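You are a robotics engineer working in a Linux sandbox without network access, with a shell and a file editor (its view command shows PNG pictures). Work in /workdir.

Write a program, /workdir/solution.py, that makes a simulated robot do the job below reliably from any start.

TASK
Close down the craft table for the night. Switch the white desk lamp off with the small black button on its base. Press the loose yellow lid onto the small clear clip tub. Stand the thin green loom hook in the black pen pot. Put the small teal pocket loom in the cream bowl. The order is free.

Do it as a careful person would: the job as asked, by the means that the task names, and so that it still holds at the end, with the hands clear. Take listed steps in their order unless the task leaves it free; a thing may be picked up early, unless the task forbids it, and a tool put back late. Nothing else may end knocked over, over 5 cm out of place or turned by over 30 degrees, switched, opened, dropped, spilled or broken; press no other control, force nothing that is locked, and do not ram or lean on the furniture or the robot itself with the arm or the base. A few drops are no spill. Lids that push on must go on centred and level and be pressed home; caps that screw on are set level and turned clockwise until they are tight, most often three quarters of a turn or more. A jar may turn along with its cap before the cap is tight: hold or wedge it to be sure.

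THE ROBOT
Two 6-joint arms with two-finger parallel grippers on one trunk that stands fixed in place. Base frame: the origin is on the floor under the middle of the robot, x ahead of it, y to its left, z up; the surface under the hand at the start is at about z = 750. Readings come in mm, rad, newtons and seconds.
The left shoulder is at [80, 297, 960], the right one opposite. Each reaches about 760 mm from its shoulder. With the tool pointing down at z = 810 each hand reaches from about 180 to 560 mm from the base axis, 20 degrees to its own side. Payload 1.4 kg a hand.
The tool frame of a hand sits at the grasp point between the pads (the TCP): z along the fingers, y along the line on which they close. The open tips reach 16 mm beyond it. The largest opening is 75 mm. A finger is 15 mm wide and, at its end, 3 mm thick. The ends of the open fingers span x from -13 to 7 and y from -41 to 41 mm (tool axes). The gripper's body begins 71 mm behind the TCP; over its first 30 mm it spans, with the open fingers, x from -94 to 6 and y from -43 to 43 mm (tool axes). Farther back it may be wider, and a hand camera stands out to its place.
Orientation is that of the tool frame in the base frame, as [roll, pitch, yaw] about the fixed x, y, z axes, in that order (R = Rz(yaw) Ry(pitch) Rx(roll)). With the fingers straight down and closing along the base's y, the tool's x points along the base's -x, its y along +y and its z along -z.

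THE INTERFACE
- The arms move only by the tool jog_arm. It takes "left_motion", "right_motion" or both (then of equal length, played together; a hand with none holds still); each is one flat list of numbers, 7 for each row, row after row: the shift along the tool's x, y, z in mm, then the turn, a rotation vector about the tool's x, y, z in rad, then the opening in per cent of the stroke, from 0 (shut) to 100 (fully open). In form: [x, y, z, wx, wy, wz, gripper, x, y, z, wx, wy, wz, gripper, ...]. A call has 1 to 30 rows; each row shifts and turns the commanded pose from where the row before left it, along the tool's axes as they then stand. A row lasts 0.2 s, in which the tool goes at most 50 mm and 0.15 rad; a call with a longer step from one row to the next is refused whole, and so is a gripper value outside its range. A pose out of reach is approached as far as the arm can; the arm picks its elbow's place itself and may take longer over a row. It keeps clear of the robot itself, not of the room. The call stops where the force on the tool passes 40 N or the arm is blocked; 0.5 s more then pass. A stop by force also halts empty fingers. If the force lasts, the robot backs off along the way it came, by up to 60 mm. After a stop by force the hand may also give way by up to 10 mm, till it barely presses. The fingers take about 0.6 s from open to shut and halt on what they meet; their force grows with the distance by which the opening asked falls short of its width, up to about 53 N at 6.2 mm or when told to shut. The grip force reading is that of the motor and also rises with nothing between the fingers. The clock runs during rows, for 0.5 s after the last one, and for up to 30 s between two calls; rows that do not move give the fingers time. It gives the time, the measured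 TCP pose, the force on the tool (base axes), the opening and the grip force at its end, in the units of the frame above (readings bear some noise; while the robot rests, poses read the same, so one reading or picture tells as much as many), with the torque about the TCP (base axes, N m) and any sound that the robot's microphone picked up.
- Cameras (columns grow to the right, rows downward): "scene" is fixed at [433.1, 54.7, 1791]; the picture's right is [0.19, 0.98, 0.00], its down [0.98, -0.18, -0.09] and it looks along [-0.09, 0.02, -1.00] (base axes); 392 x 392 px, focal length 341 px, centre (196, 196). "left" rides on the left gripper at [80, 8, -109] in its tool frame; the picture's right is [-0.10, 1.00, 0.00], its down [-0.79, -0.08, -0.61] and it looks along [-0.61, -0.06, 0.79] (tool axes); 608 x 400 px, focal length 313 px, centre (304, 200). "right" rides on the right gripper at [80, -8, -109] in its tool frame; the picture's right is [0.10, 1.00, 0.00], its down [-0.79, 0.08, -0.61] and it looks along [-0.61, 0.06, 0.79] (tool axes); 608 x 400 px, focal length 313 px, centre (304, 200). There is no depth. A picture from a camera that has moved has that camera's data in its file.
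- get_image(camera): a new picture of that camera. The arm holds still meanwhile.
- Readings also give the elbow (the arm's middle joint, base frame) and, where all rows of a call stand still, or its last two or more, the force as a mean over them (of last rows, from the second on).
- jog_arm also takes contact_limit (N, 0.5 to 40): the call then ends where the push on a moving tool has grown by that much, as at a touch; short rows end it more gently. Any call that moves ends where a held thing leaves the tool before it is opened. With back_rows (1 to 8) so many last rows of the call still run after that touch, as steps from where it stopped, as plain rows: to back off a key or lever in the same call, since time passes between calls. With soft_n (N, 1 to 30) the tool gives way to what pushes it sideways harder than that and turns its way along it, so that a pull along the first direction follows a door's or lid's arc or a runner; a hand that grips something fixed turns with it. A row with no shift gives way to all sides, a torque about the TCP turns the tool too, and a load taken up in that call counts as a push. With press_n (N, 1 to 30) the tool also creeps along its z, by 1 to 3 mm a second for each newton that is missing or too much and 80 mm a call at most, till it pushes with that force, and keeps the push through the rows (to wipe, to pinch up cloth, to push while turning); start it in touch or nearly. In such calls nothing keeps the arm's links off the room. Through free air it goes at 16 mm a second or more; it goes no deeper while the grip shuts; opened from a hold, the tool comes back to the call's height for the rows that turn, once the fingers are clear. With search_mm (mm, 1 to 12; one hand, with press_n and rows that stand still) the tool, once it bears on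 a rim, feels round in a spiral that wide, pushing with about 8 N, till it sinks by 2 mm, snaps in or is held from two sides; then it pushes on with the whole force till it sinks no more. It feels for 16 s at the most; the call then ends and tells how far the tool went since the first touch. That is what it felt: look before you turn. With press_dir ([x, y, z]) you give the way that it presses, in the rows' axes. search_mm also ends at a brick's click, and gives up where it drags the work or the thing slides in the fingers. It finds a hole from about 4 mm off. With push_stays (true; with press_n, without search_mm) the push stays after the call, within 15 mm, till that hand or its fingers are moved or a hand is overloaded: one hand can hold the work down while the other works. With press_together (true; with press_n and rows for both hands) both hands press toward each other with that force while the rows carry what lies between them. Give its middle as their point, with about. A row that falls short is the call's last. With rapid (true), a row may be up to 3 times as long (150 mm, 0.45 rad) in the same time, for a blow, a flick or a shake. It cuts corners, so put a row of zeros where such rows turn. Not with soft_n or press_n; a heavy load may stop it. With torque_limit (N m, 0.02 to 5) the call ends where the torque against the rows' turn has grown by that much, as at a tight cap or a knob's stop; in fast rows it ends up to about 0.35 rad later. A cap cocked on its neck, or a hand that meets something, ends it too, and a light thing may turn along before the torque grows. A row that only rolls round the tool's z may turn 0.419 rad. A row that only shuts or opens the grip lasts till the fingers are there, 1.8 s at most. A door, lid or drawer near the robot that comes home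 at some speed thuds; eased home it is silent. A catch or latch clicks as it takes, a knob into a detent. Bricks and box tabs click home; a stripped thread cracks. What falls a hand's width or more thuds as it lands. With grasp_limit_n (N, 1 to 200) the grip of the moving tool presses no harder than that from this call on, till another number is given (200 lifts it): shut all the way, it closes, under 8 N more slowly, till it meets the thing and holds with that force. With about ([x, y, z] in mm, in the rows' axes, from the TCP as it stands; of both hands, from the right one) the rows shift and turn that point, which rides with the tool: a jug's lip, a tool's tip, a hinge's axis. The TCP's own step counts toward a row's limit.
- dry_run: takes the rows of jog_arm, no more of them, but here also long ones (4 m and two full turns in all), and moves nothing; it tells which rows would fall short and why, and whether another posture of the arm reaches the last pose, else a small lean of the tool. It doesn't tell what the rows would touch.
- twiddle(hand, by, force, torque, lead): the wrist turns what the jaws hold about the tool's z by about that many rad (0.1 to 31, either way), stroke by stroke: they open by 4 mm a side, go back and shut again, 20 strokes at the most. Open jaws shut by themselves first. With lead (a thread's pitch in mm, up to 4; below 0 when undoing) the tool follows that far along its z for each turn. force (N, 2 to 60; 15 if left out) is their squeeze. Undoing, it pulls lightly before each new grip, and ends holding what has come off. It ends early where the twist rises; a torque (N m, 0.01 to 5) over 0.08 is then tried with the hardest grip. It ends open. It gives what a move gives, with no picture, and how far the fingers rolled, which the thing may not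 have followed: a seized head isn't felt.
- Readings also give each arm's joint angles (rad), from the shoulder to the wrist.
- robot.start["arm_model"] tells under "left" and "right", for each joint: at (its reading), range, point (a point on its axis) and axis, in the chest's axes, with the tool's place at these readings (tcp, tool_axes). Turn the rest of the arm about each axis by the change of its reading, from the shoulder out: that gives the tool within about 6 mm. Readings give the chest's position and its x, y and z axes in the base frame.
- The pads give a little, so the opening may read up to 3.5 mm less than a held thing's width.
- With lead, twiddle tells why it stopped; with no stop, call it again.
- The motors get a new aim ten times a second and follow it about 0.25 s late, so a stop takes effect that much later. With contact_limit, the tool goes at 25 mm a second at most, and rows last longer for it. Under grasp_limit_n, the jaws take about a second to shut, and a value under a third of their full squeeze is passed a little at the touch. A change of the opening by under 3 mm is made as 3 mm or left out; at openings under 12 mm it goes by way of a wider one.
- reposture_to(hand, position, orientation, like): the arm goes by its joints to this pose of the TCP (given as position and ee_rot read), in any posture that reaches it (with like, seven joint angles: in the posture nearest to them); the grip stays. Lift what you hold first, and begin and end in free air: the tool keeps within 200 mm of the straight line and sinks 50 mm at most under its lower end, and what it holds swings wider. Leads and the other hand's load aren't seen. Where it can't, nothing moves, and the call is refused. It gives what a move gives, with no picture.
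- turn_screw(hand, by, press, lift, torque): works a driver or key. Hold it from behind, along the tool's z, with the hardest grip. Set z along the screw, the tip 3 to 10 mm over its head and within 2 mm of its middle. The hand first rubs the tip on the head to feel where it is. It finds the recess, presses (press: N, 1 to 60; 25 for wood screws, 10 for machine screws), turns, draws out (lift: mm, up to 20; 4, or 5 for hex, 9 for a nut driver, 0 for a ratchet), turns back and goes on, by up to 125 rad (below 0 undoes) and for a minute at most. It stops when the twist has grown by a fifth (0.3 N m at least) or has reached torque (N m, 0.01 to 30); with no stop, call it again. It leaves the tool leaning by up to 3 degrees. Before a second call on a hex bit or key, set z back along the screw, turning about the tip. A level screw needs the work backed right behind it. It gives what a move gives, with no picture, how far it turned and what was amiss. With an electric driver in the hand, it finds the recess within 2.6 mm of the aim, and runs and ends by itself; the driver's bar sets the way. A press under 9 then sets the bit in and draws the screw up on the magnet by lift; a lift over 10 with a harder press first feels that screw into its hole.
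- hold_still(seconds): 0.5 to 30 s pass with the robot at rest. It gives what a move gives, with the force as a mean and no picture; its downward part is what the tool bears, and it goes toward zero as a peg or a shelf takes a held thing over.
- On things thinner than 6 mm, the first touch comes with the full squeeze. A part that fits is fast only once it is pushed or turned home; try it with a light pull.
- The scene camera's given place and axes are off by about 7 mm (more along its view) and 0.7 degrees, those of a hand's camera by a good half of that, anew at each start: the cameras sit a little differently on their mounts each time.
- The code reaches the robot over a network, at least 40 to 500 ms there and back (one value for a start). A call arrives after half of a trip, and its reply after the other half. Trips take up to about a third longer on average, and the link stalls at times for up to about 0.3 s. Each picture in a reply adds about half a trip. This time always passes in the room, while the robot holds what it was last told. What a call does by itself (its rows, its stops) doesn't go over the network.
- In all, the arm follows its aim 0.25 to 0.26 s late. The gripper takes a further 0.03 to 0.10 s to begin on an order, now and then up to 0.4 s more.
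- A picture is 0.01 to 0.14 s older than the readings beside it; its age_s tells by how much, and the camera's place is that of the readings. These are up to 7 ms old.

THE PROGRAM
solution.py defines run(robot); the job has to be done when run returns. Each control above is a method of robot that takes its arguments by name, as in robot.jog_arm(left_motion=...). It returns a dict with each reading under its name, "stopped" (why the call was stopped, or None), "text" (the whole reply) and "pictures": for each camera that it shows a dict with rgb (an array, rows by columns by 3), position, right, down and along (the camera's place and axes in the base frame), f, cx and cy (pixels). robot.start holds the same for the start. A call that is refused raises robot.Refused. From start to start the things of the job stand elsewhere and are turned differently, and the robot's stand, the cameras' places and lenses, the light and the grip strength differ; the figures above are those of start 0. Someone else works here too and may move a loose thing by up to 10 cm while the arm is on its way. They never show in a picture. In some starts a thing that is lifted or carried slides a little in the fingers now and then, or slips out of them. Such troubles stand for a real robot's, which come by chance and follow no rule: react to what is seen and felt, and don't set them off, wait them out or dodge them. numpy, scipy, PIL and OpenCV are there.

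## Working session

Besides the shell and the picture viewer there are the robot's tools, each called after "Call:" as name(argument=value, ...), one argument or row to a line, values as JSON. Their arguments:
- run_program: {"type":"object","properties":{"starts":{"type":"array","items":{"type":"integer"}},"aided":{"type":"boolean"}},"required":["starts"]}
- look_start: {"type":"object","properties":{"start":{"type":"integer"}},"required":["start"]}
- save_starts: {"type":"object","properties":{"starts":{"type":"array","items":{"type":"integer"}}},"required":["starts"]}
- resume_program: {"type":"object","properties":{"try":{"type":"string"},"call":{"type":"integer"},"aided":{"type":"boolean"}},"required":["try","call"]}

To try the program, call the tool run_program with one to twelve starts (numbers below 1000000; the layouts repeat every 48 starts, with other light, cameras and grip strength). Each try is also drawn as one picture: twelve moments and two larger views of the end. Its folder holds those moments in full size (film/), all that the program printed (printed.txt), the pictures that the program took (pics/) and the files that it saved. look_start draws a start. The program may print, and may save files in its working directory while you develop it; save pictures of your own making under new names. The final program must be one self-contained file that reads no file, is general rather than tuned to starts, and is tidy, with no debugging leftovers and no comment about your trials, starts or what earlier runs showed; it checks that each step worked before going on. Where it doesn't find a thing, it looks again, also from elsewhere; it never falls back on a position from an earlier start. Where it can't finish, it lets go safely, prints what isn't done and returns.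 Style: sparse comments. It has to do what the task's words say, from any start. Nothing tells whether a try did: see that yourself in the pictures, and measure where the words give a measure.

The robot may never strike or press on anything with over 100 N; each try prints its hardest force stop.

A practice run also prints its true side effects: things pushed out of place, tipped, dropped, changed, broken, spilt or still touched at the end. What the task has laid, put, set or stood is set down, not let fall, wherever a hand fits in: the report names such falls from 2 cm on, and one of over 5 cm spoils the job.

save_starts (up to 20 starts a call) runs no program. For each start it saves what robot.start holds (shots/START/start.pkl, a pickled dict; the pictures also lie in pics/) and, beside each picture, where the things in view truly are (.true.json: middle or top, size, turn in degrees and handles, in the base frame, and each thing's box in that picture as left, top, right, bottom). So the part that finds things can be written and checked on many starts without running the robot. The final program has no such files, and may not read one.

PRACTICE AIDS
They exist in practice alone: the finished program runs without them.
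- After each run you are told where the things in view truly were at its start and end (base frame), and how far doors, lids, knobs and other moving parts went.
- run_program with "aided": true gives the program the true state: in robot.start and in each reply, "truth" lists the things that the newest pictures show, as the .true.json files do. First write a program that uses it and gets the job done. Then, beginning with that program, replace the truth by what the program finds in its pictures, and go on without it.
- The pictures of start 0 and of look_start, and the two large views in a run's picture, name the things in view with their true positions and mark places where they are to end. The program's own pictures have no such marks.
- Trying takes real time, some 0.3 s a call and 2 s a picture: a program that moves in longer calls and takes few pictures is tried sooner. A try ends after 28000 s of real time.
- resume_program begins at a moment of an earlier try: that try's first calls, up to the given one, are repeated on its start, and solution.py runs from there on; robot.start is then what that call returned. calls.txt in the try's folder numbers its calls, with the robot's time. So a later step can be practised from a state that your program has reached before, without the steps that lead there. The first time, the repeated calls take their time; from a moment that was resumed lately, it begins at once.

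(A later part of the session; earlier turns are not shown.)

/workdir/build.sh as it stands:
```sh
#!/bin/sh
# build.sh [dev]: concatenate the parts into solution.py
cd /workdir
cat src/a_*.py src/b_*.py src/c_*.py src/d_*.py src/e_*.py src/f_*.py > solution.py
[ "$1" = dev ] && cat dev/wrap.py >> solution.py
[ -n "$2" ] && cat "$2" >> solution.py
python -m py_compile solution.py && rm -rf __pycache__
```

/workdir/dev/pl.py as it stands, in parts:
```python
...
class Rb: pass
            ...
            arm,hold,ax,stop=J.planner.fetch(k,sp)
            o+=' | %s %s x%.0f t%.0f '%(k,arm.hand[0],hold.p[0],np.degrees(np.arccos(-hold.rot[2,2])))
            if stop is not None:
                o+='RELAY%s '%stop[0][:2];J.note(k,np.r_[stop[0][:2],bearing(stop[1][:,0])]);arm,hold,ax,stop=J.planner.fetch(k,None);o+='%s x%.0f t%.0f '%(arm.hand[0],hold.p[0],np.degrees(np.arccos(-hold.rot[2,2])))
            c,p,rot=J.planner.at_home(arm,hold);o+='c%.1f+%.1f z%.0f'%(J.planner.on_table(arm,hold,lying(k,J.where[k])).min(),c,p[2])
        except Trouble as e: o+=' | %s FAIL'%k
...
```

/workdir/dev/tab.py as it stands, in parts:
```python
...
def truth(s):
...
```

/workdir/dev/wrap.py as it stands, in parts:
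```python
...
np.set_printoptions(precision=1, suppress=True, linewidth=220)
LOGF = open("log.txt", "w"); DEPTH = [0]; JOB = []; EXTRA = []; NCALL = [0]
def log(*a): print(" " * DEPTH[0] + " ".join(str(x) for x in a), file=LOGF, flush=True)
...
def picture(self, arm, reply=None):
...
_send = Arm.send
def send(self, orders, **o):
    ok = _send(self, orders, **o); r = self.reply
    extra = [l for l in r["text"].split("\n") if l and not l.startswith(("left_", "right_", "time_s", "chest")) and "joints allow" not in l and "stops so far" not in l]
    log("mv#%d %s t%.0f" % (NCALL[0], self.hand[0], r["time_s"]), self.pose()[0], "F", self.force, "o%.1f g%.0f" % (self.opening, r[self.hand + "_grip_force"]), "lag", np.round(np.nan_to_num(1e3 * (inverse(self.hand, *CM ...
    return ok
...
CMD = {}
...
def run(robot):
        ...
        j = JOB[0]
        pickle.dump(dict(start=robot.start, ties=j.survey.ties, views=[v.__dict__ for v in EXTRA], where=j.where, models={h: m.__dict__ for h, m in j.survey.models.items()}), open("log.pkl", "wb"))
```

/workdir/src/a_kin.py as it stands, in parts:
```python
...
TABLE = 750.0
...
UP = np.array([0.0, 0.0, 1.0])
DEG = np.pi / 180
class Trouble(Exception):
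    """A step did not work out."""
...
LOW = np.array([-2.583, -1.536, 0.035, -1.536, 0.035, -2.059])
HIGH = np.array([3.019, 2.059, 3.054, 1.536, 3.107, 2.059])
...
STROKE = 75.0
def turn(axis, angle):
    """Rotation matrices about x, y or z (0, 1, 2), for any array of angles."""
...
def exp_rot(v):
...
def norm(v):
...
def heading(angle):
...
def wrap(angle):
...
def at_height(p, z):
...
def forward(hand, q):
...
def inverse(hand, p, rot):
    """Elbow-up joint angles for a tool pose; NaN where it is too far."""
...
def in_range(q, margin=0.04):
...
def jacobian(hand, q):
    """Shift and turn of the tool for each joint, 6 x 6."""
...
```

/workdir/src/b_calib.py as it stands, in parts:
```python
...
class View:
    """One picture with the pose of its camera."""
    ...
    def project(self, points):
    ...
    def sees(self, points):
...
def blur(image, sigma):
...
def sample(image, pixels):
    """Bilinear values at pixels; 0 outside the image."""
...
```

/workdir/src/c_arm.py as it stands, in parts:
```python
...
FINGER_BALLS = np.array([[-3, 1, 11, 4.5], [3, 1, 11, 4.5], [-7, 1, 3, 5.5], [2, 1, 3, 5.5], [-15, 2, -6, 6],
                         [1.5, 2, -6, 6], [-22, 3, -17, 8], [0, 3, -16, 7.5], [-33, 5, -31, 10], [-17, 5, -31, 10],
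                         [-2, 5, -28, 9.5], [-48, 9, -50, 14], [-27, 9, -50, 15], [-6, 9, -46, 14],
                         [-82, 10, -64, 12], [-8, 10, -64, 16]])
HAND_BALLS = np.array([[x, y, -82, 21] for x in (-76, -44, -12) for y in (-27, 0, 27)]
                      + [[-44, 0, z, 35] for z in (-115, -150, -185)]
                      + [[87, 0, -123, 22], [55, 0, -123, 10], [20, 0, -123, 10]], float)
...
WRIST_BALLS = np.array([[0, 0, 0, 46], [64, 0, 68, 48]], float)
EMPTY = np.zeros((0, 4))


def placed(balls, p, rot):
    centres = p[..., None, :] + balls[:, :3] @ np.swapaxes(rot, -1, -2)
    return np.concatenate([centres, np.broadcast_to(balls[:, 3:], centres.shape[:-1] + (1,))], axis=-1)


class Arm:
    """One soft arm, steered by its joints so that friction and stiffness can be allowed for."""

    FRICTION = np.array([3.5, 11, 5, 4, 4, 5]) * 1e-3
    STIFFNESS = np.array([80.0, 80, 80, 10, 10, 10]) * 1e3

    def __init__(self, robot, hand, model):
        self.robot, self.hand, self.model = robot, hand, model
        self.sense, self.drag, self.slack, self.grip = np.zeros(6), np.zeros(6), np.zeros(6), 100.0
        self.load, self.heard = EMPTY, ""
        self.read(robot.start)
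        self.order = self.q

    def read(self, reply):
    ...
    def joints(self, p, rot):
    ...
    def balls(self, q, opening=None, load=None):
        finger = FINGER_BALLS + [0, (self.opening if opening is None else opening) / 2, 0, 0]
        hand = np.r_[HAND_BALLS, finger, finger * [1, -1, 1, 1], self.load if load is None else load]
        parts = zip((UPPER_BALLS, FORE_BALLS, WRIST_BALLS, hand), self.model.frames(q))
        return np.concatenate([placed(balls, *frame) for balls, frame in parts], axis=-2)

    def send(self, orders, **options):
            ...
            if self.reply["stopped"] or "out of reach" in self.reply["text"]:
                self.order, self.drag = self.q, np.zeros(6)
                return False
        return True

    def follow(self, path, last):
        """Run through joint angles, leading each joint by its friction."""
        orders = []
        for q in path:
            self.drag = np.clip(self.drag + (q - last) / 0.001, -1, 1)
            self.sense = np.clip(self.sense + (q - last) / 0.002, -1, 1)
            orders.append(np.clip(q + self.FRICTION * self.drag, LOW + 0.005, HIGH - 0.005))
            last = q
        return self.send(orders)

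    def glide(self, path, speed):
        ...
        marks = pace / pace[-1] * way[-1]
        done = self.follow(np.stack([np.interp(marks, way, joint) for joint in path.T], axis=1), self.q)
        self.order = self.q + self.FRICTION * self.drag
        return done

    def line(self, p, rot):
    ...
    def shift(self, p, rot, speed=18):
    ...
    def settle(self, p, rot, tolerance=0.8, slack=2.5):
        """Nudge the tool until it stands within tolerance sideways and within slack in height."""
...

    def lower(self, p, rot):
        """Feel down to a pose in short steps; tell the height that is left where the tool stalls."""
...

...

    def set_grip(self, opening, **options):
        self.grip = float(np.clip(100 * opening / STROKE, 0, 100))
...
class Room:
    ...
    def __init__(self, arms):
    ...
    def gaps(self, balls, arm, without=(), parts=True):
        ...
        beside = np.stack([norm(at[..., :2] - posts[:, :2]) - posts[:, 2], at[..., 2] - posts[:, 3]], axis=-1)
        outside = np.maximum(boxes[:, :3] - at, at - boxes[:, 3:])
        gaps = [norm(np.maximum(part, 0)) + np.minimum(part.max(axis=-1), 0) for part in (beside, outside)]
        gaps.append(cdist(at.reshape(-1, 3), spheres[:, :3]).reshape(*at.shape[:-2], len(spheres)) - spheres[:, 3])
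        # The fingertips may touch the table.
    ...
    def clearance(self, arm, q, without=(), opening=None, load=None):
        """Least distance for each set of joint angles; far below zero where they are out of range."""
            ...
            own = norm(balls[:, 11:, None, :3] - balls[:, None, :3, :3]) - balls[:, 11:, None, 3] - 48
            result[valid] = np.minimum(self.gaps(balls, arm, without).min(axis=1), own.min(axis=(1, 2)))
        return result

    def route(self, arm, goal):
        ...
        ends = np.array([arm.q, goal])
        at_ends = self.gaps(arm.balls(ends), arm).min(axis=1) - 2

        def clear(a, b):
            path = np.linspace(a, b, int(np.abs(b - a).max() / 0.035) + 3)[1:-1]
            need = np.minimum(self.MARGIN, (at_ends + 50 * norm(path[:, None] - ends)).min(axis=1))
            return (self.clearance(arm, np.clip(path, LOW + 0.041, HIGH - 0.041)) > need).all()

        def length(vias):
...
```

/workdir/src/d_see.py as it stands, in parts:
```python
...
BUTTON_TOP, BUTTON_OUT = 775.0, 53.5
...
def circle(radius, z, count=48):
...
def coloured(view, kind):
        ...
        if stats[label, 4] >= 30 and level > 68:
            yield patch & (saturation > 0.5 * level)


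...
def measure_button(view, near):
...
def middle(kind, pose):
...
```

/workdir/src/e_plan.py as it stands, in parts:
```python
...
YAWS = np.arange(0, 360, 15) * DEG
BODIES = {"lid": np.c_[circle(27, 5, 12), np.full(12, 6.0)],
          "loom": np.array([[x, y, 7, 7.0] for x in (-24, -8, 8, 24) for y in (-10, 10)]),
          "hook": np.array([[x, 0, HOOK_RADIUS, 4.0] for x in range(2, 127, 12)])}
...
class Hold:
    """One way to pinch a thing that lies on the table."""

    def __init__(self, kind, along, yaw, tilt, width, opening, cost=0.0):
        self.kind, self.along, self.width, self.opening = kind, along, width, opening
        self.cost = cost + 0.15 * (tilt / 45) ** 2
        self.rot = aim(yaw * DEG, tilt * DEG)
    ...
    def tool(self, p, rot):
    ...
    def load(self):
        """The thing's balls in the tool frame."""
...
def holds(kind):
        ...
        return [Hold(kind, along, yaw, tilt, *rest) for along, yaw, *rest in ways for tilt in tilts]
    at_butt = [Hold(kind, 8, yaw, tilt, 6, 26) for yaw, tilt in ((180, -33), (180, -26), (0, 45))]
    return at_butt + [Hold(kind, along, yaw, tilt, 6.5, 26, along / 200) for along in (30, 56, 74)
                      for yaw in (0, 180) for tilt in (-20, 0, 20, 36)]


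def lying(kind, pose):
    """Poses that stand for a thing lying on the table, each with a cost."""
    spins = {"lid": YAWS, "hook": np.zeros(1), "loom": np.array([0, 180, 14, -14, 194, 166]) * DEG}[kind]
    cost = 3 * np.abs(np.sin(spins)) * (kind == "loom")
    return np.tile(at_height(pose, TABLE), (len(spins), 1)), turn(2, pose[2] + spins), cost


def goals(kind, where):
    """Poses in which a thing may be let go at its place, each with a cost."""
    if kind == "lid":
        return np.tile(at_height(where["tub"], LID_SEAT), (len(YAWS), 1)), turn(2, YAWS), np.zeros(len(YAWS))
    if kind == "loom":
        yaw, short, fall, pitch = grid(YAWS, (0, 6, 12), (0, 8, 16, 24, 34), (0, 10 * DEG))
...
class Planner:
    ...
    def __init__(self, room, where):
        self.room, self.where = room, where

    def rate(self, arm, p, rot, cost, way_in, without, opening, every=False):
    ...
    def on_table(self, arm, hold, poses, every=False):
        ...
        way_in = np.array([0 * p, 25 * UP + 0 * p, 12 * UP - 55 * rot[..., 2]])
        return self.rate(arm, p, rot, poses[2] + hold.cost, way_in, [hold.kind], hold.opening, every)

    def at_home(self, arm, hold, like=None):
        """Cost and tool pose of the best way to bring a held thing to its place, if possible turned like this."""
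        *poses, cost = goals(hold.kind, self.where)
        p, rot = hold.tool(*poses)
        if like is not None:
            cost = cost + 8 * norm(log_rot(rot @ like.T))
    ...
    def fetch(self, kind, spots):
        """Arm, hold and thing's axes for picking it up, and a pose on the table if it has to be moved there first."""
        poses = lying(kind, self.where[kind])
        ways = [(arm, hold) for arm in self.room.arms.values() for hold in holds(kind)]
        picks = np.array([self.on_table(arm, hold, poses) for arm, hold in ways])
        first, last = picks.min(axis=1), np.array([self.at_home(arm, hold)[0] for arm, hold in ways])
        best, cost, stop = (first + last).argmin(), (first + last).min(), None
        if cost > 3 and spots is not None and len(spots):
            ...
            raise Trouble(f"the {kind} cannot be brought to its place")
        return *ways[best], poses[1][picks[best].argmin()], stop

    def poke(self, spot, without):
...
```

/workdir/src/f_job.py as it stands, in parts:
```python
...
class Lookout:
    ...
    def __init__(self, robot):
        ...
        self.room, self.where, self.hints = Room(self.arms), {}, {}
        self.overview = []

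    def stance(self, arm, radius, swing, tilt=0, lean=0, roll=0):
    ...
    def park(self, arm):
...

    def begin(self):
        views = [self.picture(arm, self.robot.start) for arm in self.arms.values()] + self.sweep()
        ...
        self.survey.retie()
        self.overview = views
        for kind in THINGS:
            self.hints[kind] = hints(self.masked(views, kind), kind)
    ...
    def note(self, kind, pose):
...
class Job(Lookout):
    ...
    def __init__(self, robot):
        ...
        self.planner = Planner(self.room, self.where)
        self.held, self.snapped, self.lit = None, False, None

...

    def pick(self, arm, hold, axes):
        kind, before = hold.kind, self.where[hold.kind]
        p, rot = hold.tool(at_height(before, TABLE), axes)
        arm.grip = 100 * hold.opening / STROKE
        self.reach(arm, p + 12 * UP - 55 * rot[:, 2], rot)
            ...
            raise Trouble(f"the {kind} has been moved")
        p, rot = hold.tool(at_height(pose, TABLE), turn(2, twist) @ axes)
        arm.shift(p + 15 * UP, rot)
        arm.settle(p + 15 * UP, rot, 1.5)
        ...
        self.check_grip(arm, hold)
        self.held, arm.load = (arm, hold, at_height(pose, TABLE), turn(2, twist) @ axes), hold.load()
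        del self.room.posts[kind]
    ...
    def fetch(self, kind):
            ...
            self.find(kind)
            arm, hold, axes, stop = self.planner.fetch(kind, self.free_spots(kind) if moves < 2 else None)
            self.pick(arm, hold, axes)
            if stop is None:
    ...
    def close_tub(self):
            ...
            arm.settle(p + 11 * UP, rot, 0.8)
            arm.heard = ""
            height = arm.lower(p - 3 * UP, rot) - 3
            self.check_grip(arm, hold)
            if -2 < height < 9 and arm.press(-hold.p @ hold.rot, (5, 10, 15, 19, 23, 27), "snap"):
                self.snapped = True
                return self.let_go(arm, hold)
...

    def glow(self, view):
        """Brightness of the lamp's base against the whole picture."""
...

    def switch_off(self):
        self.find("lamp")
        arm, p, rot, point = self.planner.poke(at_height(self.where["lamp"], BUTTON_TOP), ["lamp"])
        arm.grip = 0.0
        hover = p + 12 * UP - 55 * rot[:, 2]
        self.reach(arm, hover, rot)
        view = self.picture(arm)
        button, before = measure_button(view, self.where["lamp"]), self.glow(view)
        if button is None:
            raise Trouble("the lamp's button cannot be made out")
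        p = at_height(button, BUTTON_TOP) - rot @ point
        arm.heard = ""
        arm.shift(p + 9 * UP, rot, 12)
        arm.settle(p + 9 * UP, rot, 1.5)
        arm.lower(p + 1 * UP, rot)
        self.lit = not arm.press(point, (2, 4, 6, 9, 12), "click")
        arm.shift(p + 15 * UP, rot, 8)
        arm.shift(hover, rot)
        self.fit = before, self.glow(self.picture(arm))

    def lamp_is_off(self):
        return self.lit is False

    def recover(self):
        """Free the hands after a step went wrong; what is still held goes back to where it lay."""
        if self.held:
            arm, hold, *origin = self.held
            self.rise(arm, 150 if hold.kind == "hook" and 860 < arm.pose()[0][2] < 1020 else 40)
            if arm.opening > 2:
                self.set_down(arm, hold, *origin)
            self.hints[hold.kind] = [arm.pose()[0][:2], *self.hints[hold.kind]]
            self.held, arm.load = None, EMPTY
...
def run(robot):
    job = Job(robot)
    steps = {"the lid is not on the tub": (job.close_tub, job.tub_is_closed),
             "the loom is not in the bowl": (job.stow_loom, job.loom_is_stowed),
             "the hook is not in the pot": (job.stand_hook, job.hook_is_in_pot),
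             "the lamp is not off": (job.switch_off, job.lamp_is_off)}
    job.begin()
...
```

```bash
cd /workdir; python - <<'E'
import re
def sub(f, a, b, n=1):
    s=open(f).read(); assert s.count(a)>=1, (f,a); assert n!=1 or s.count(a)==1,(f,a,s.count(a)); open(f,'w').write(s.replace(a,b))
f='src/c_arm.py'
sub(f,'''EMPTY = np.zeros((0, 4))

''','''EMPTY = np.zeros((0, 4))


def hand_balls(opening):
    finger = FINGER_BALLS + [0, opening / 2, 0, 0]
    return np.r_[HAND_BALLS, finger, finger * [1, -1, 1, 1]]


def distance(outside):
    """Distance from a solid, given how far a point is outside it along each of its measures."""
    return norm(np.maximum(outside, 0)) + np.minimum(outside.max(axis=-1), 0)

''')
sub(f,'''        self.sense, self.drag, self.slack, self.grip = np.zeros(6), np.zeros(6), np.zeros(6), 100.0
        self.load, self.heard = EMPTY, ""
''','''        self.sense, self.drag, self.slack, self.bias = np.zeros((4, 6))
        self.grip, self.load, self.heard = 100.0, EMPTY, ""
''')
sub(f,'''        finger = FINGER_BALLS + [0, (self.opening if opening is None else opening) / 2, 0, 0]
        hand = np.r_[HAND_BALLS, finger, finger * [1, -1, 1, 1], self.load if load is None else load]
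''','''        hand = np.r_[hand_balls(self.opening if opening is None else opening), self.load if load is None else load]
''')
sub(f,'''                self.order, self.drag = self.q, np.zeros(6)
                return False''','''                self.order, self.drag, self.bias = self.q, np.zeros(6), np.zeros(6)
                return False''')
sub(f,'''    def follow(self, path, last):
        """Run through joint angles, leading each joint by its friction."""
        orders = []
        for q in path:
            self.drag = np.clip(self.drag + (q - last) / 0.001, -1, 1)
            self.sense = np.clip(self.sense + (q - last) / 0.002, -1, 1)
            orders.append(np.clip(q + self.FRICTION * self.drag, LOW + 0.005, HIGH - 0.005))
            last = q
        return self.send(orders)
''','''    def lead(self, q):
        """The aim that keeps the joints moving at these angles."""
        return q + self.FRICTION * self.drag + self.bias

    def follow(self, path):
        orders = []
        for last, q in zip([self.q, *path], path):
            self.drag = np.clip(self.drag + (q - last) / 0.001, -1, 1)
            self.sense = np.clip(self.sense + (q - last) / 0.002, -1, 1)
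            orders.append(np.clip(self.lead(q), LOW + 0.005, HIGH - 0.005))
        done = self.send(orders)
        self.bias = self.bias + self.order - self.lead(self.q)
        return done
''')
sub(f,'''        done = self.follow(np.stack([np.interp(marks, way, joint) for joint in path.T], axis=1), self.q)
        self.order = self.q + self.FRICTION * self.drag
        return done
''','''        return self.follow(np.stack([np.interp(marks, way, joint) for joint in path.T], axis=1))
''')
s=open(f).read()
a=s.index('    def lower(self'); b=s.index('    def set_grip')
s=s[:a]+'''    def torques(self, point):
        """What the joints have to give for one newton downward at a point of the tool."""
        slope, rot = jacobian(self.hand, self.q), forward(self.hand, self.q)[1]
        return -slope[2] - np.cross(slope[3:].T, rot @ point)[:, 2]

    def lower(self, p, rot):
        """Feel down to a pose in short steps, until a touch or a sound; tell the height that is left."""
        self.heard, free, torques = "", self.bias, self.torques(np.zeros(3))
        height, push = self.pose()[0][2] - p[2], 0
        for _ in range(25):
            if height < 0.6 or push > 3.5 or self.heard:
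                break
            self.shift(p + max(height - 2, -0.3) * UP, rot, 4)
            height = self.pose()[0][2] - p[2]
            push = (self.bias - free) * self.STIFFNESS @ torques / (torques @ torques)
        if push > 2:
            self.bias = free
            self.send([self.lead(self.q)])
        return height

    def press(self, point, forces, sound):
        """Push a point of the tool straight down, ever harder, until the sound is heard; then let up."""
        give, start = self.torques(point) / self.STIFFNESS, self.point(point)
        for force in forces:
            if sound in self.heard or norm(self.point(point) - start) > 12:
                break
            if not self.send([self.lead(self.q) + force * give]):
                return sound in self.heard
        self.send([self.lead(self.q)])
        return sound in self.heard

'''+s[b:]
open(f,'w').write(s)
sub(f,'''        outside = np.maximum(boxes[:, :3] - at, at - boxes[:, 3:])
        gaps = [norm(np.maximum(part, 0)) + np.minimum(part.max(axis=-1), 0) for part in (beside, outside)]
''','''        gaps = [distance(beside), distance(np.maximum(boxes[:, :3] - at, at - boxes[:, 3:]))]
''')
sub(f,'''            result[valid] = np.minimum(self.gaps(balls, arm, without).min(axis=1), own.min(axis=(1, 2)))
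''','''            # The robot keeps off its own frame as if the fingers were open, and goes by its readings.
            hand = placed(hand_balls(STROKE), *forward(arm.hand, q[valid]))
            frame = distance(np.maximum(self.FIXED[0, :3] - hand[..., :3], hand[..., :3] - self.FIXED[0, 3:]))
            result[valid] = np.c_[self.gaps(balls, arm, without), own.min(axis=2), frame - hand[..., 3] - 12].min(axis=1)
''')
sub(f,'''        at_ends = self.gaps(arm.balls(ends), arm).min(axis=1) - 2

        def clear(a, b):
            path = np.linspace(a, b, int(np.abs(b - a).max() / 0.035) + 3)[1:-1]
            need = np.minimum(self.MARGIN, (at_ends + 50 * norm(path[:, None] - ends)).min(axis=1))
            return (self.clearance(arm, np.clip(path, LOW + 0.041, HIGH - 0.041)) > need).all()
''','''        at_ends = self.clearance(arm, np.clip(ends, LOW + 0.041, HIGH - 0.041)) - 2

        def clear(a, b):
            path = np.linspace(a, b, int(np.abs(b - a).max() / 0.035) + 3)[1:-1]
            need = np.minimum(self.MARGIN, (at_ends + 50 * norm(path[:, None] - ends)).min(axis=1))
            return (self.clearance(arm, np.clip(path, LOW + 0.041, HIGH - 0.041)) > need).all()
''')

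f='src/d_see.py'
sub(f,'''            yield patch & (saturation > 0.5 * level)
''','''            patch &= saturation > 0.5 * level
            hull = cv2.convexHull(np.argwhere(patch)[:, ::-1].astype(np.int32))
            glare = cv2.fillConvexPoly(np.zeros_like(view.free), hull, 1) & view.free & (view.rgb[..., 1] > 235)
            yield patch | (glare > 0)
''')

f='src/e_plan.py'
sub(f,'''    return at_butt + [Hold(kind, along, yaw, tilt, 6.5, 26, along / 200)''','''    return at_butt + [Hold(kind, along, yaw, tilt, 6.5, 38, along / 200)''')
s=open(f).read()
a=s.index('def lying('); b=s.index('def goals(')
s=s[:a]+'''def lying(hold, pose):
    """Poses that a thing on the table may have once the fingers have shut on it, each with a cost."""
    spins = DEG * np.array({"lid": YAWS / DEG, "loom": [0, 180, 14, -14, 194, 166],
                            "hook": [0, 25, -25, 50, -50] if hold.along > 20 else [0]}[hold.kind])
    rot = turn(2, pose[2] + spins)
    p = at_height(pose, TABLE) + (hold.kind == "hook") * hold.along * (heading(pose[2]) - rot[..., 0])
    return p, rot, 3 * np.abs(np.sin(spins)) * (hold.kind != "lid")


'''+s[b:]
open(f,'w').write(s)
sub(f,'''        self.room, self.where = room, where
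''','''        self.room, self.where, self.tried = room, where, []
''')
sub(f,'''        return self.rate(arm, p, rot, poses[2] + hold.cost, way_in, [hold.kind], hold.opening, every)
''','''        return self.rate(arm, p, rot, poses[2] + hold.cost, way_in, [hold.kind], hold.opening, every)

    def picks(self, arm, hold):
        p, rot, cost = lying(hold, self.where[hold.kind])
        gap = self.room.gaps(placed(BODIES[hold.kind], p, rot), arm, ("arm", "clutter", hold.kind)).min(axis=1)
        return self.on_table(arm, hold, (p, rot, cost + 9 * (gap < min(gap[0], 5) - 3)))
''')
sub(f,'''        """Arm, hold and thing's axes for picking it up, and a pose on the table if it has to be moved there first."""
        poses = lying(kind, self.where[kind])
''','''        """Arm, hold and choice of its lying poses, and a pose on the table if the thing has to go there first."""
''')
sub(f,'''        picks = np.array([self.on_table(arm, hold, poses) for arm, hold in ways])
        first, last = picks.min(axis=1), np.array([self.at_home(arm, hold)[0] for arm, hold in ways])
''','''        picks = [self.picks(arm, hold) for arm, hold in ways]
        first = np.array([costs.min() + 0.5 * self.tried.count((kind, i)) for i, costs in enumerate(picks)])
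        last = np.array([self.at_home(arm, hold)[0] for arm, hold in ways])
''')
sub(f,'''        return *ways[best], poses[1][picks[best].argmin()], stop
''','''        self.tried.append((kind, best))
        return *ways[best], picks[best].argmin(), stop
''')

f='src/f_job.py'
sub(f,'''    def pick(self, arm, hold, axes):
        kind, before = hold.kind, self.where[hold.kind]
        p, rot = hold.tool(at_height(before, TABLE), axes)
''','''    def pick(self, arm, hold, choice):
        kind, before = hold.kind, self.where[hold.kind]
        p, rot = hold.tool(*(part[choice] for part in lying(hold, before)[:2]))
''')
sub(f,'''        p, rot = hold.tool(at_height(pose, TABLE), turn(2, twist) @ axes)
''','''        origin = [part[choice] for part in lying(hold, np.r_[pose[:2], before[2] + twist])[:2]]
        p, rot = hold.tool(*origin)
''')
sub(f,'''(arm, hold, at_height(pose, TABLE), turn(2, twist) @ axes), hold.load()''','''(arm, hold, *origin), hold.load()''')
sub(f,'''            arm, hold, axes, stop = self''','''            arm, hold, choice, stop = self''')
sub(f,'''            self.pick(arm, hold, axes)''','''            self.pick(arm, hold, choice)''')
sub(f,'''            arm.heard = ""
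            height = arm.lower(p - 3 * UP, rot) - 3
            self.check_grip(arm, hold)
            if -2 < height < 9 and arm.press(-hold.p @ hold.rot, (5, 10, 15, 19, 23, 27), "snap"):
''','''            height = arm.lower(p - 4 * UP, rot) - 4
            self.check_grip(arm, hold)
            if arm.press(-hold.p @ hold.rot, (5, 10, 15, 19, 23, 27) if -3 < height < 9 else (), "snap"):
''')
s=open(f).read()
a=s.index('    def glow('); b=s.index('    def recover(')
s=s[:a]+'''    def switch_off(self):
        self.find("lamp")
        arm, p, rot, point = self.planner.poke(at_height(self.where["lamp"], BUTTON_TOP), ["lamp"])
        arm.grip = 0.0
        hover = p + 12 * UP - 55 * rot[:, 2]
        self.reach(arm, hover, rot)
        button = measure_button(self.picture(arm), self.where["lamp"])
        if button is None:
            raise Trouble("the lamp's button cannot be made out")
        p = at_height(button, BUTTON_TOP) - rot @ point
        arm.shift(p + 12 * UP, rot, 12)
        arm.settle(p + 10 * UP, rot, 1.5)
        arm.lower(p + 1 * UP, rot)
        arm.press(point, (2, 4, 6, 9, 12), "click")
        arm.shift(p + 25 * UP, rot, 8)
        arm.settle(p + 25 * UP, rot, 8, 8)
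        arm.shift(hover, rot)

    def lamp_is_off(self):
        """Whether the pool of light on the table has gone since the start."""
        view, pose = self.survey_scene(), self.where.get("lamp")
        if pose is None:
            return False
        ratio = (blur(view.rgb.mean(axis=2), 2) + 5) / (blur(self.lit.rgb.mean(axis=2), 2) + 5)
        pool = np.concatenate([circle(radius, TABLE) for radius in (40, 80, 120, 160)]) + [-180, 100, 0]
        pool = at_height(middle("lamp", pose), 0) + pool @ turn(2, pose[2]).T
        seen = sample(ratio, view.project(pool))[view.sees(pool)]
        self.fit = np.percentile(seen, [10, 25, 50, 75]), np.percentile(ratio, [5, 25, 50, 75]), len(seen)
        return len(seen) > 0 and np.percentile(seen, 25) < 0.85 * np.percentile(ratio, 75)

'''+s[b:]
s=s.replace('self.held, self.snapped, self.lit = None, False, None','self.held, self.snapped = None, False')
s=s.replace('''        self.overview = []
''','''        self.overview, self.lit = [], None
''')
s=s.replace('''    def begin(self):''','''    def survey_scene(self):
        for arm in self.arms.values():
            self.park(arm)
        return View(self.robot.get_image(camera="scene")["pictures"]["scene"])

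    def begin(self):''')
s=s.replace('''        self.overview = views
''','''        self.overview, self.lit = views, self.survey_scene()
''')
s=s.replace('''    steps = {"the lid is not on the tub": (job.close_tub, job.tub_is_closed),''','''    steps = {"the lamp is not off": (job.switch_off, job.lamp_is_off),
             "the lid is not on the tub": (job.close_tub, job.tub_is_closed),''').replace('''(job.stand_hook, job.hook_is_in_pot),
             "the lamp is not off": (job.switch_off, job.lamp_is_off)}''','''(job.stand_hook, job.hook_is_in_pot)}''')
open(f,'w').write(s)

f='dev/wrap.py'
sub(f,'''    ok = _send(self, orders, **o); r = self.reply
''','''    q0 = self.q; ok = _send(self, orders, **o); r = self.reply
    MOVES.append((self.hand, q0, self.q, self.order, inverse(self.hand, *CMD[self.hand]), self.drag, len(orders), len(self.load), self.pose()[0][2]))
''')
sub(f,'EXTRA = [];','EXTRA = []; MOVES = [];')
sub(f,'dict(start=robot.start,','dict(moves=MOVES, start=robot.start,')
sub('dev/pl.py','''J.planner.on_table(arm,hold,lying(k,J.where[k])).min()''','''J.planner.picks(arm,hold).min()''')
sub('dev/pl.py',"""%(k,arm.hand[0],hold.p[0],np.degrees(np.arccos(-hold.rot[2,2])))""","""%(k,arm.hand[0],hold.p[0],np.degrees(np.arccos(-hold.rot[2,2])))+'s%d '%ax*(k!='lid' and ax>0)""")
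E
./build.sh dev; export OPENBLAS_NUM_THREADS=1; python dev/pl.py 3 15 23 24 13 14 28 12
```

```text
Traceback (most recent call last):
  File "/workdir/dev/pl.py", line 26, in <module>
    o+=' | %s %s x%.0f t%.0f '%(k,arm.hand[0],hold.p[0],np.degrees(np.arccos(-hold.rot[2,2])))+'s%d '%ax*(k!='lid' and ax>0)
                                                                                               ~~~~~~~~~^^~~~~~~~~~~~~~~~~~~
TypeError: can't multiply sequence by non-int of type 'numpy.bool'
```

```bash
cd /workdir; sed -i "s/'s%d '%ax\*(k!='lid' and ax>0)/'s%d '%ax*int(k!='lid' and ax>0)/" dev/pl.py; export OPENBLAS_NUM_THREADS=1; python dev/pl.py 3 15 23 24 13 14 28 12
```

```text
 3 | lid l x-2 t20 c0.0+0.0 z791 | loom r x-0 t36 c0.7+2.0 z790 | hook FAIL | btn l t55 q[ 0.9 -1.5] 7s
15 | lid l x0 t0 c0.0+0.0 z789 | loom r x-1 t10 s4 c0.7+0.0 z782 | hook l x32 t20 RELAY[250. 354.] l x4 t33 c0.1+2.4 z892 | btn l t45 q[0.9 0. ] 9s
23 | lid l x-2 t20 c0.0+0.0 z791 | loom l x-1 t10 s1 c0.0+0.0 z782 | hook l x32 t20 RELAY[250. 354.] l x4 t33 c0.1+1.8 z892 | btn l t55 q[1. 0.] 10s
24 | lid l x-2 t20 c0.1+0.0 z791 | loom l x-4 t36 c0.1+0.0 z782 | hook l x58 t20 RELAY[353.   99.6] l x4 t33 c0.2+3.0 z899 | btn l t50 q[ 0.9 -0. ] 9s
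13 | lid l x-2 t20 c0.0+0.0 z791 | loom r x-1 t10 s1 c0.0+0.0 z782 | hook l x4 t33 c0.2+2.8 z899 | btn l t55 q[ 0.8 -0. ] 6s
14 | lid l x-2 t20 c0.0+0.0 z791 | loom r x-2 t20 s1 c0.1+0.0 z783 | hook l x4 t33 c0.1+3.2 z899 | btn l t55 q[ 0.8 -0. ] 5s
28 | lid l x-3 t28 c0.1+0.0 z791 | loom l x-3 t28 c0.1+0.0 z783 | hook l x30 t0 RELAY[329.6  97. ] r x4 t33 c0.3+2.0 z892 | btn l t55 q[1. 0.] 9s
12 | lid l x-2 t20 c0.0+0.0 z791 | loom l x0 t0 s2 RELAY[475.  20.] l x-2 t20 c0.1+0.0 z783 | hook l x30 t0 RELAY[372.  255.4] l x4 t33 c0.1+2.1 z892 | btn l t55 q[ 0.8 -0. ] 14s
```

```bash
cd /workdir; cat > dev/q3.py <<'E'
import sys; sys.argv=['x']
exec(open('dev/pl.py').read().split('for s in map')[0])
s=3;T=truth(s);rb=Rb();rb.start=pickle.load(open(f'shots/{s}/start.pkl','rb'));J=Job(rb)
J.note('lamp',np.r_[720,34,0.08]);J.note('tub',np.r_[330,194,0]);J.note('bowl',np.r_[249,-147,0])
J.note('hook',np.r_[np.array([206,19])-64*heading(91*DEG)[:2],91*DEG])
c=np.array([326,14.]);y=-135*DEG
J.note('pot',np.r_[c,c+16*heading(y+173*DEG)[:2],c+43*heading(y+61*DEG)[:2],c-43*heading(y+61*DEG)[:2]])
R=J.room;res=[]
for arm in J.arms.values():
  for along in (15,30,56,74,95):
    for yaw in (0,180):
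      for tilt in (-30,-20,0,20,36):
        for skew in (0,15,-15,25,-25,40,-40,55,-55):
          for lean in (0,12,-12,22,-22):
            h=Hold('hook',along,yaw,tilt,6.5,38 if skew else 22)
            pose=J.where['hook'];rot=turn(2,pose[2]+skew*DEG);p=at_height(pose,TABLE)+along*(heading(pose[2])-rot[:,0])
            tp,tr=h.tool(p,rot);L=exp_rot(rot[:,0]*lean*DEG);pin=p+rot@[along,0,3];tp,tr=pin+L@(tp-pin),L@tr
            q=arm.joints(tp+np.array([0*tp,25*UP,12*UP-55*tr[:,2]]),tr)
            if not in_range(q,.06).all(): continue
            g=R.clearance(arm,q,('arm','clutter','hook'),h.opening,EMPTY)
            res.append((g.min().round(1),arm.hand[0],along,yaw,tilt,skew,lean,g))
res.sort(key=lambda r:-r[0])
for f in (lambda r:r[6]==0 and r[5]==0,lambda r:r[6]==0,lambda r:r[5]==0,lambda r:True):
    for r in [r for r in res if f(r)][:6]: print(r)
    print()
E
python dev/q3.py
```

```text
(np.float64(-19.1), 'r', 15, 0, 36, 0, 0, array([-19.1, -19.1, -13.1]))
(np.float64(-19.4), 'r', 30, 0, 36, 0, 0, array([-19.4, -19.4, -13.3]))
(np.float64(-19.6), 'r', 15, 0, 20, 0, 0, array([-19.6, -19.6,  -7.7]))
(np.float64(-19.8), 'r', 56, 0, 36, 0, 0, array([-19.8, -19.8, -13.6]))
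(np.float64(-19.9), 'r', 30, 0, 20, 0, 0, array([-19.9, -19.9,  -8. ]))
(np.float64(-20.1), 'l', 15, 180, 0, 0, 0, array([-20.1, -20.1,  -7.9]))

(np.float64(5.4), 'l', 95, 0, -30, -40, 0, array([ 6.4,  5.4, 22.1]))
(np.float64(2.6), 'l', 56, 180, -20, 40, 0, array([2.6, 3. , 4.9]))
(np.float64(1.6), 'r', 56, 0, -20, -40, 0, array([1.6, 2. , 3.5]))
(np.float64(0.5), 'l', 30, 180, -20, 55, 0, array([0.5, 2.2, 2.3]))
(np.float64(-0.3), 'l', 30, 180, -20, 40, 0, array([-0.3,  7. , 18.8]))
(np.float64(-1.5), 'l', 95, 0, -30, -25, 0, array([-1.5, -1.4, 10.3]))

(np.float64(3.9), 'l', 15, 180, 0, 0, 22, array([8. , 3.9, 4.3]))
(np.float64(1.3), 'r', 95, 0, 0, 0, 22, array([6.3, 2.4, 1.3]))
(np.float64(-3.2), 'r', 15, 0, 20, 0, 12, array([-3.2, -3.2, 13.4]))
(np.float64(-3.5), 'r', 30, 0, 20, 0, 12, array([-3.4, -3.5, 12. ]))
(np.float64(-3.7), 'l', 15, 180, 20, 0, 12, array([-3.6, -3.7,  1.9]))
(np.float64(-3.7), 'r', 15, 0, 36, 0, 12, array([-3.7, -3.7,  9.4]))

(np.float64(8.1), 'l', 95, 0, -20, -55, -22, array([ 8.1,  9.9, 13.8]))
(np.float64(7.6), 'l', 95, 0, -30, -55, -12, array([ 7.6,  8.9, 27.4]))
(np.float64(5.4), 'l', 95, 0, -30, -40, 0, array([ 6.4,  5.4, 22.1]))
(np.float64(4.5), 'l', 95, 0, -30, -40, -12, array([ 4.5,  4.5, 14.1]))
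(np.float64(3.9), 'l', 15, 180, 0, 0, 22, array([8. , 3.9, 4.3]))
(np.float64(3.8), 'l', 95, 0, -30, -25, 22, array([ 3.8,  5.1, 19.2]))
```

```bash
cd /workdir; cat > dev/ed.py <<'E'
def sub(f, a, b, n=1):
    f='/workdir/'+f if not f.startswith('/') else f
    s=open(f).read(); assert s.count(a)>=1, (f,a); assert n!=1 or s.count(a)==1,(f,a,s.count(a)); open(f,'w').write(s.replace(a,b))
def cut(f, a, b, new):
    f='/workdir/'+f
    s=open(f).read(); i=s.index(a); j=s.index(b,i+1) if b else len(s); open(f,'w').write(s[:i]+new+s[j:])
E
python - <<'E'
exec(open('dev/ed.py').read())
f='src/e_plan.py'
sub(f,'''    def __init__(self, kind, along, yaw, tilt, width, opening, cost=0.0):
        self.kind, self.along, self.width, self.opening = kind, along, width, opening
''','''    def __init__(self, kind, along, yaw, tilt, width, opening, cost=0.0, aside=0.0):
        self.kind, self.along, self.width, self.opening, self.aside = kind, along, width, opening, aside
''')
cut(f,'    at_butt = ','def goals(','''    at_butt = [Hold(kind, 8, yaw, tilt, 6, 26) for yaw, tilt in ((180, -33), (180, -26), (0, 45))]
    plain = [Hold(kind, along, yaw, tilt, 6.5, 26, along / 200) for along, yaw, tilt in
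             itertools.product((30, 56, 74), (0, 180), (-20, 0, 20, 36))]
    # Where there is no room on one side, the closing fingers draw the hook to the other.
    drawn = [Hold(kind, along, yaw, tilt, 6.5, 66, 1.5, aside) for along, yaw, tilt, aside in
             itertools.product((20, 56, 80), (0, 180), (0, 25), (-22, 22))]
    return at_butt + plain + drawn


def lying(hold, pose):
    """Poses that a thing on the table may have once the fingers have shut on it, each with a cost."""
    spins = {"lid": YAWS, "hook": np.zeros(1), "loom": np.array([0, 180, 14, -14, 194, 166]) * DEG}[hold.kind]
    rot = turn(2, pose[2] + spins)
    return at_height(pose, TABLE) + hold.aside * rot[..., 1], rot, 3 * np.abs(np.sin(spins)) * (hold.kind == "loom")


''')
cut(f,'    def picks(','    def at_home','')
sub(f,'picks = [self.picks(arm, hold) for arm, hold in ways]','picks = [self.on_table(arm, hold, lying(hold, self.where[kind])) for arm, hold in ways]')
sub('dev/pl.py','J.planner.picks(arm,hold).min()','J.planner.on_table(arm,hold,lying(hold,J.where[k])).min()')
sub('dev/pl.py',"+'s%d '%ax*int(k!='lid' and ax>0)","+'A '*int(hold.aside!=0)")
sub('src/c_arm.py','hand[..., 3] - 12]','hand[..., 3] - 9]')
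E
./build.sh dev; export OPENBLAS_NUM_THREADS=1; python dev/pl.py 3 6 15 20 30 5 | cut -d'|' -f1,4,5
```

```text
 3 | hook r x80 t0 A RELAY[ 385. -224.] r x4 t33 c0.2+2.7 z899 | btn l t55 q[ 0.9 -1.5] 12s
 6 | hook r x56 t0 RELAY[417.  -80.4] r x4 t33 c0.2+2.8 z899 | btn l t55 q[ 0.8 -0. ] 11s
15 | hook l x32 t20 RELAY[250. 354.] l x4 t33 c0.1+2.4 z892 | btn l t45 q[0.9 0. ] 11s
20 | hook l x4 t33 c0.4+2.0 z892 | btn l t55 q[ 1. -0.] 7s
30 | hook l x4 t33 c0.1+2.1 z892 | btn l t55 q[ 1. -0.] 6s
 5 | hook l x30 t0 RELAY[282.  255.4] l x4 t33 c0.1+1.9 z892 | btn l t55 q[ 1. -0.] 11s
```

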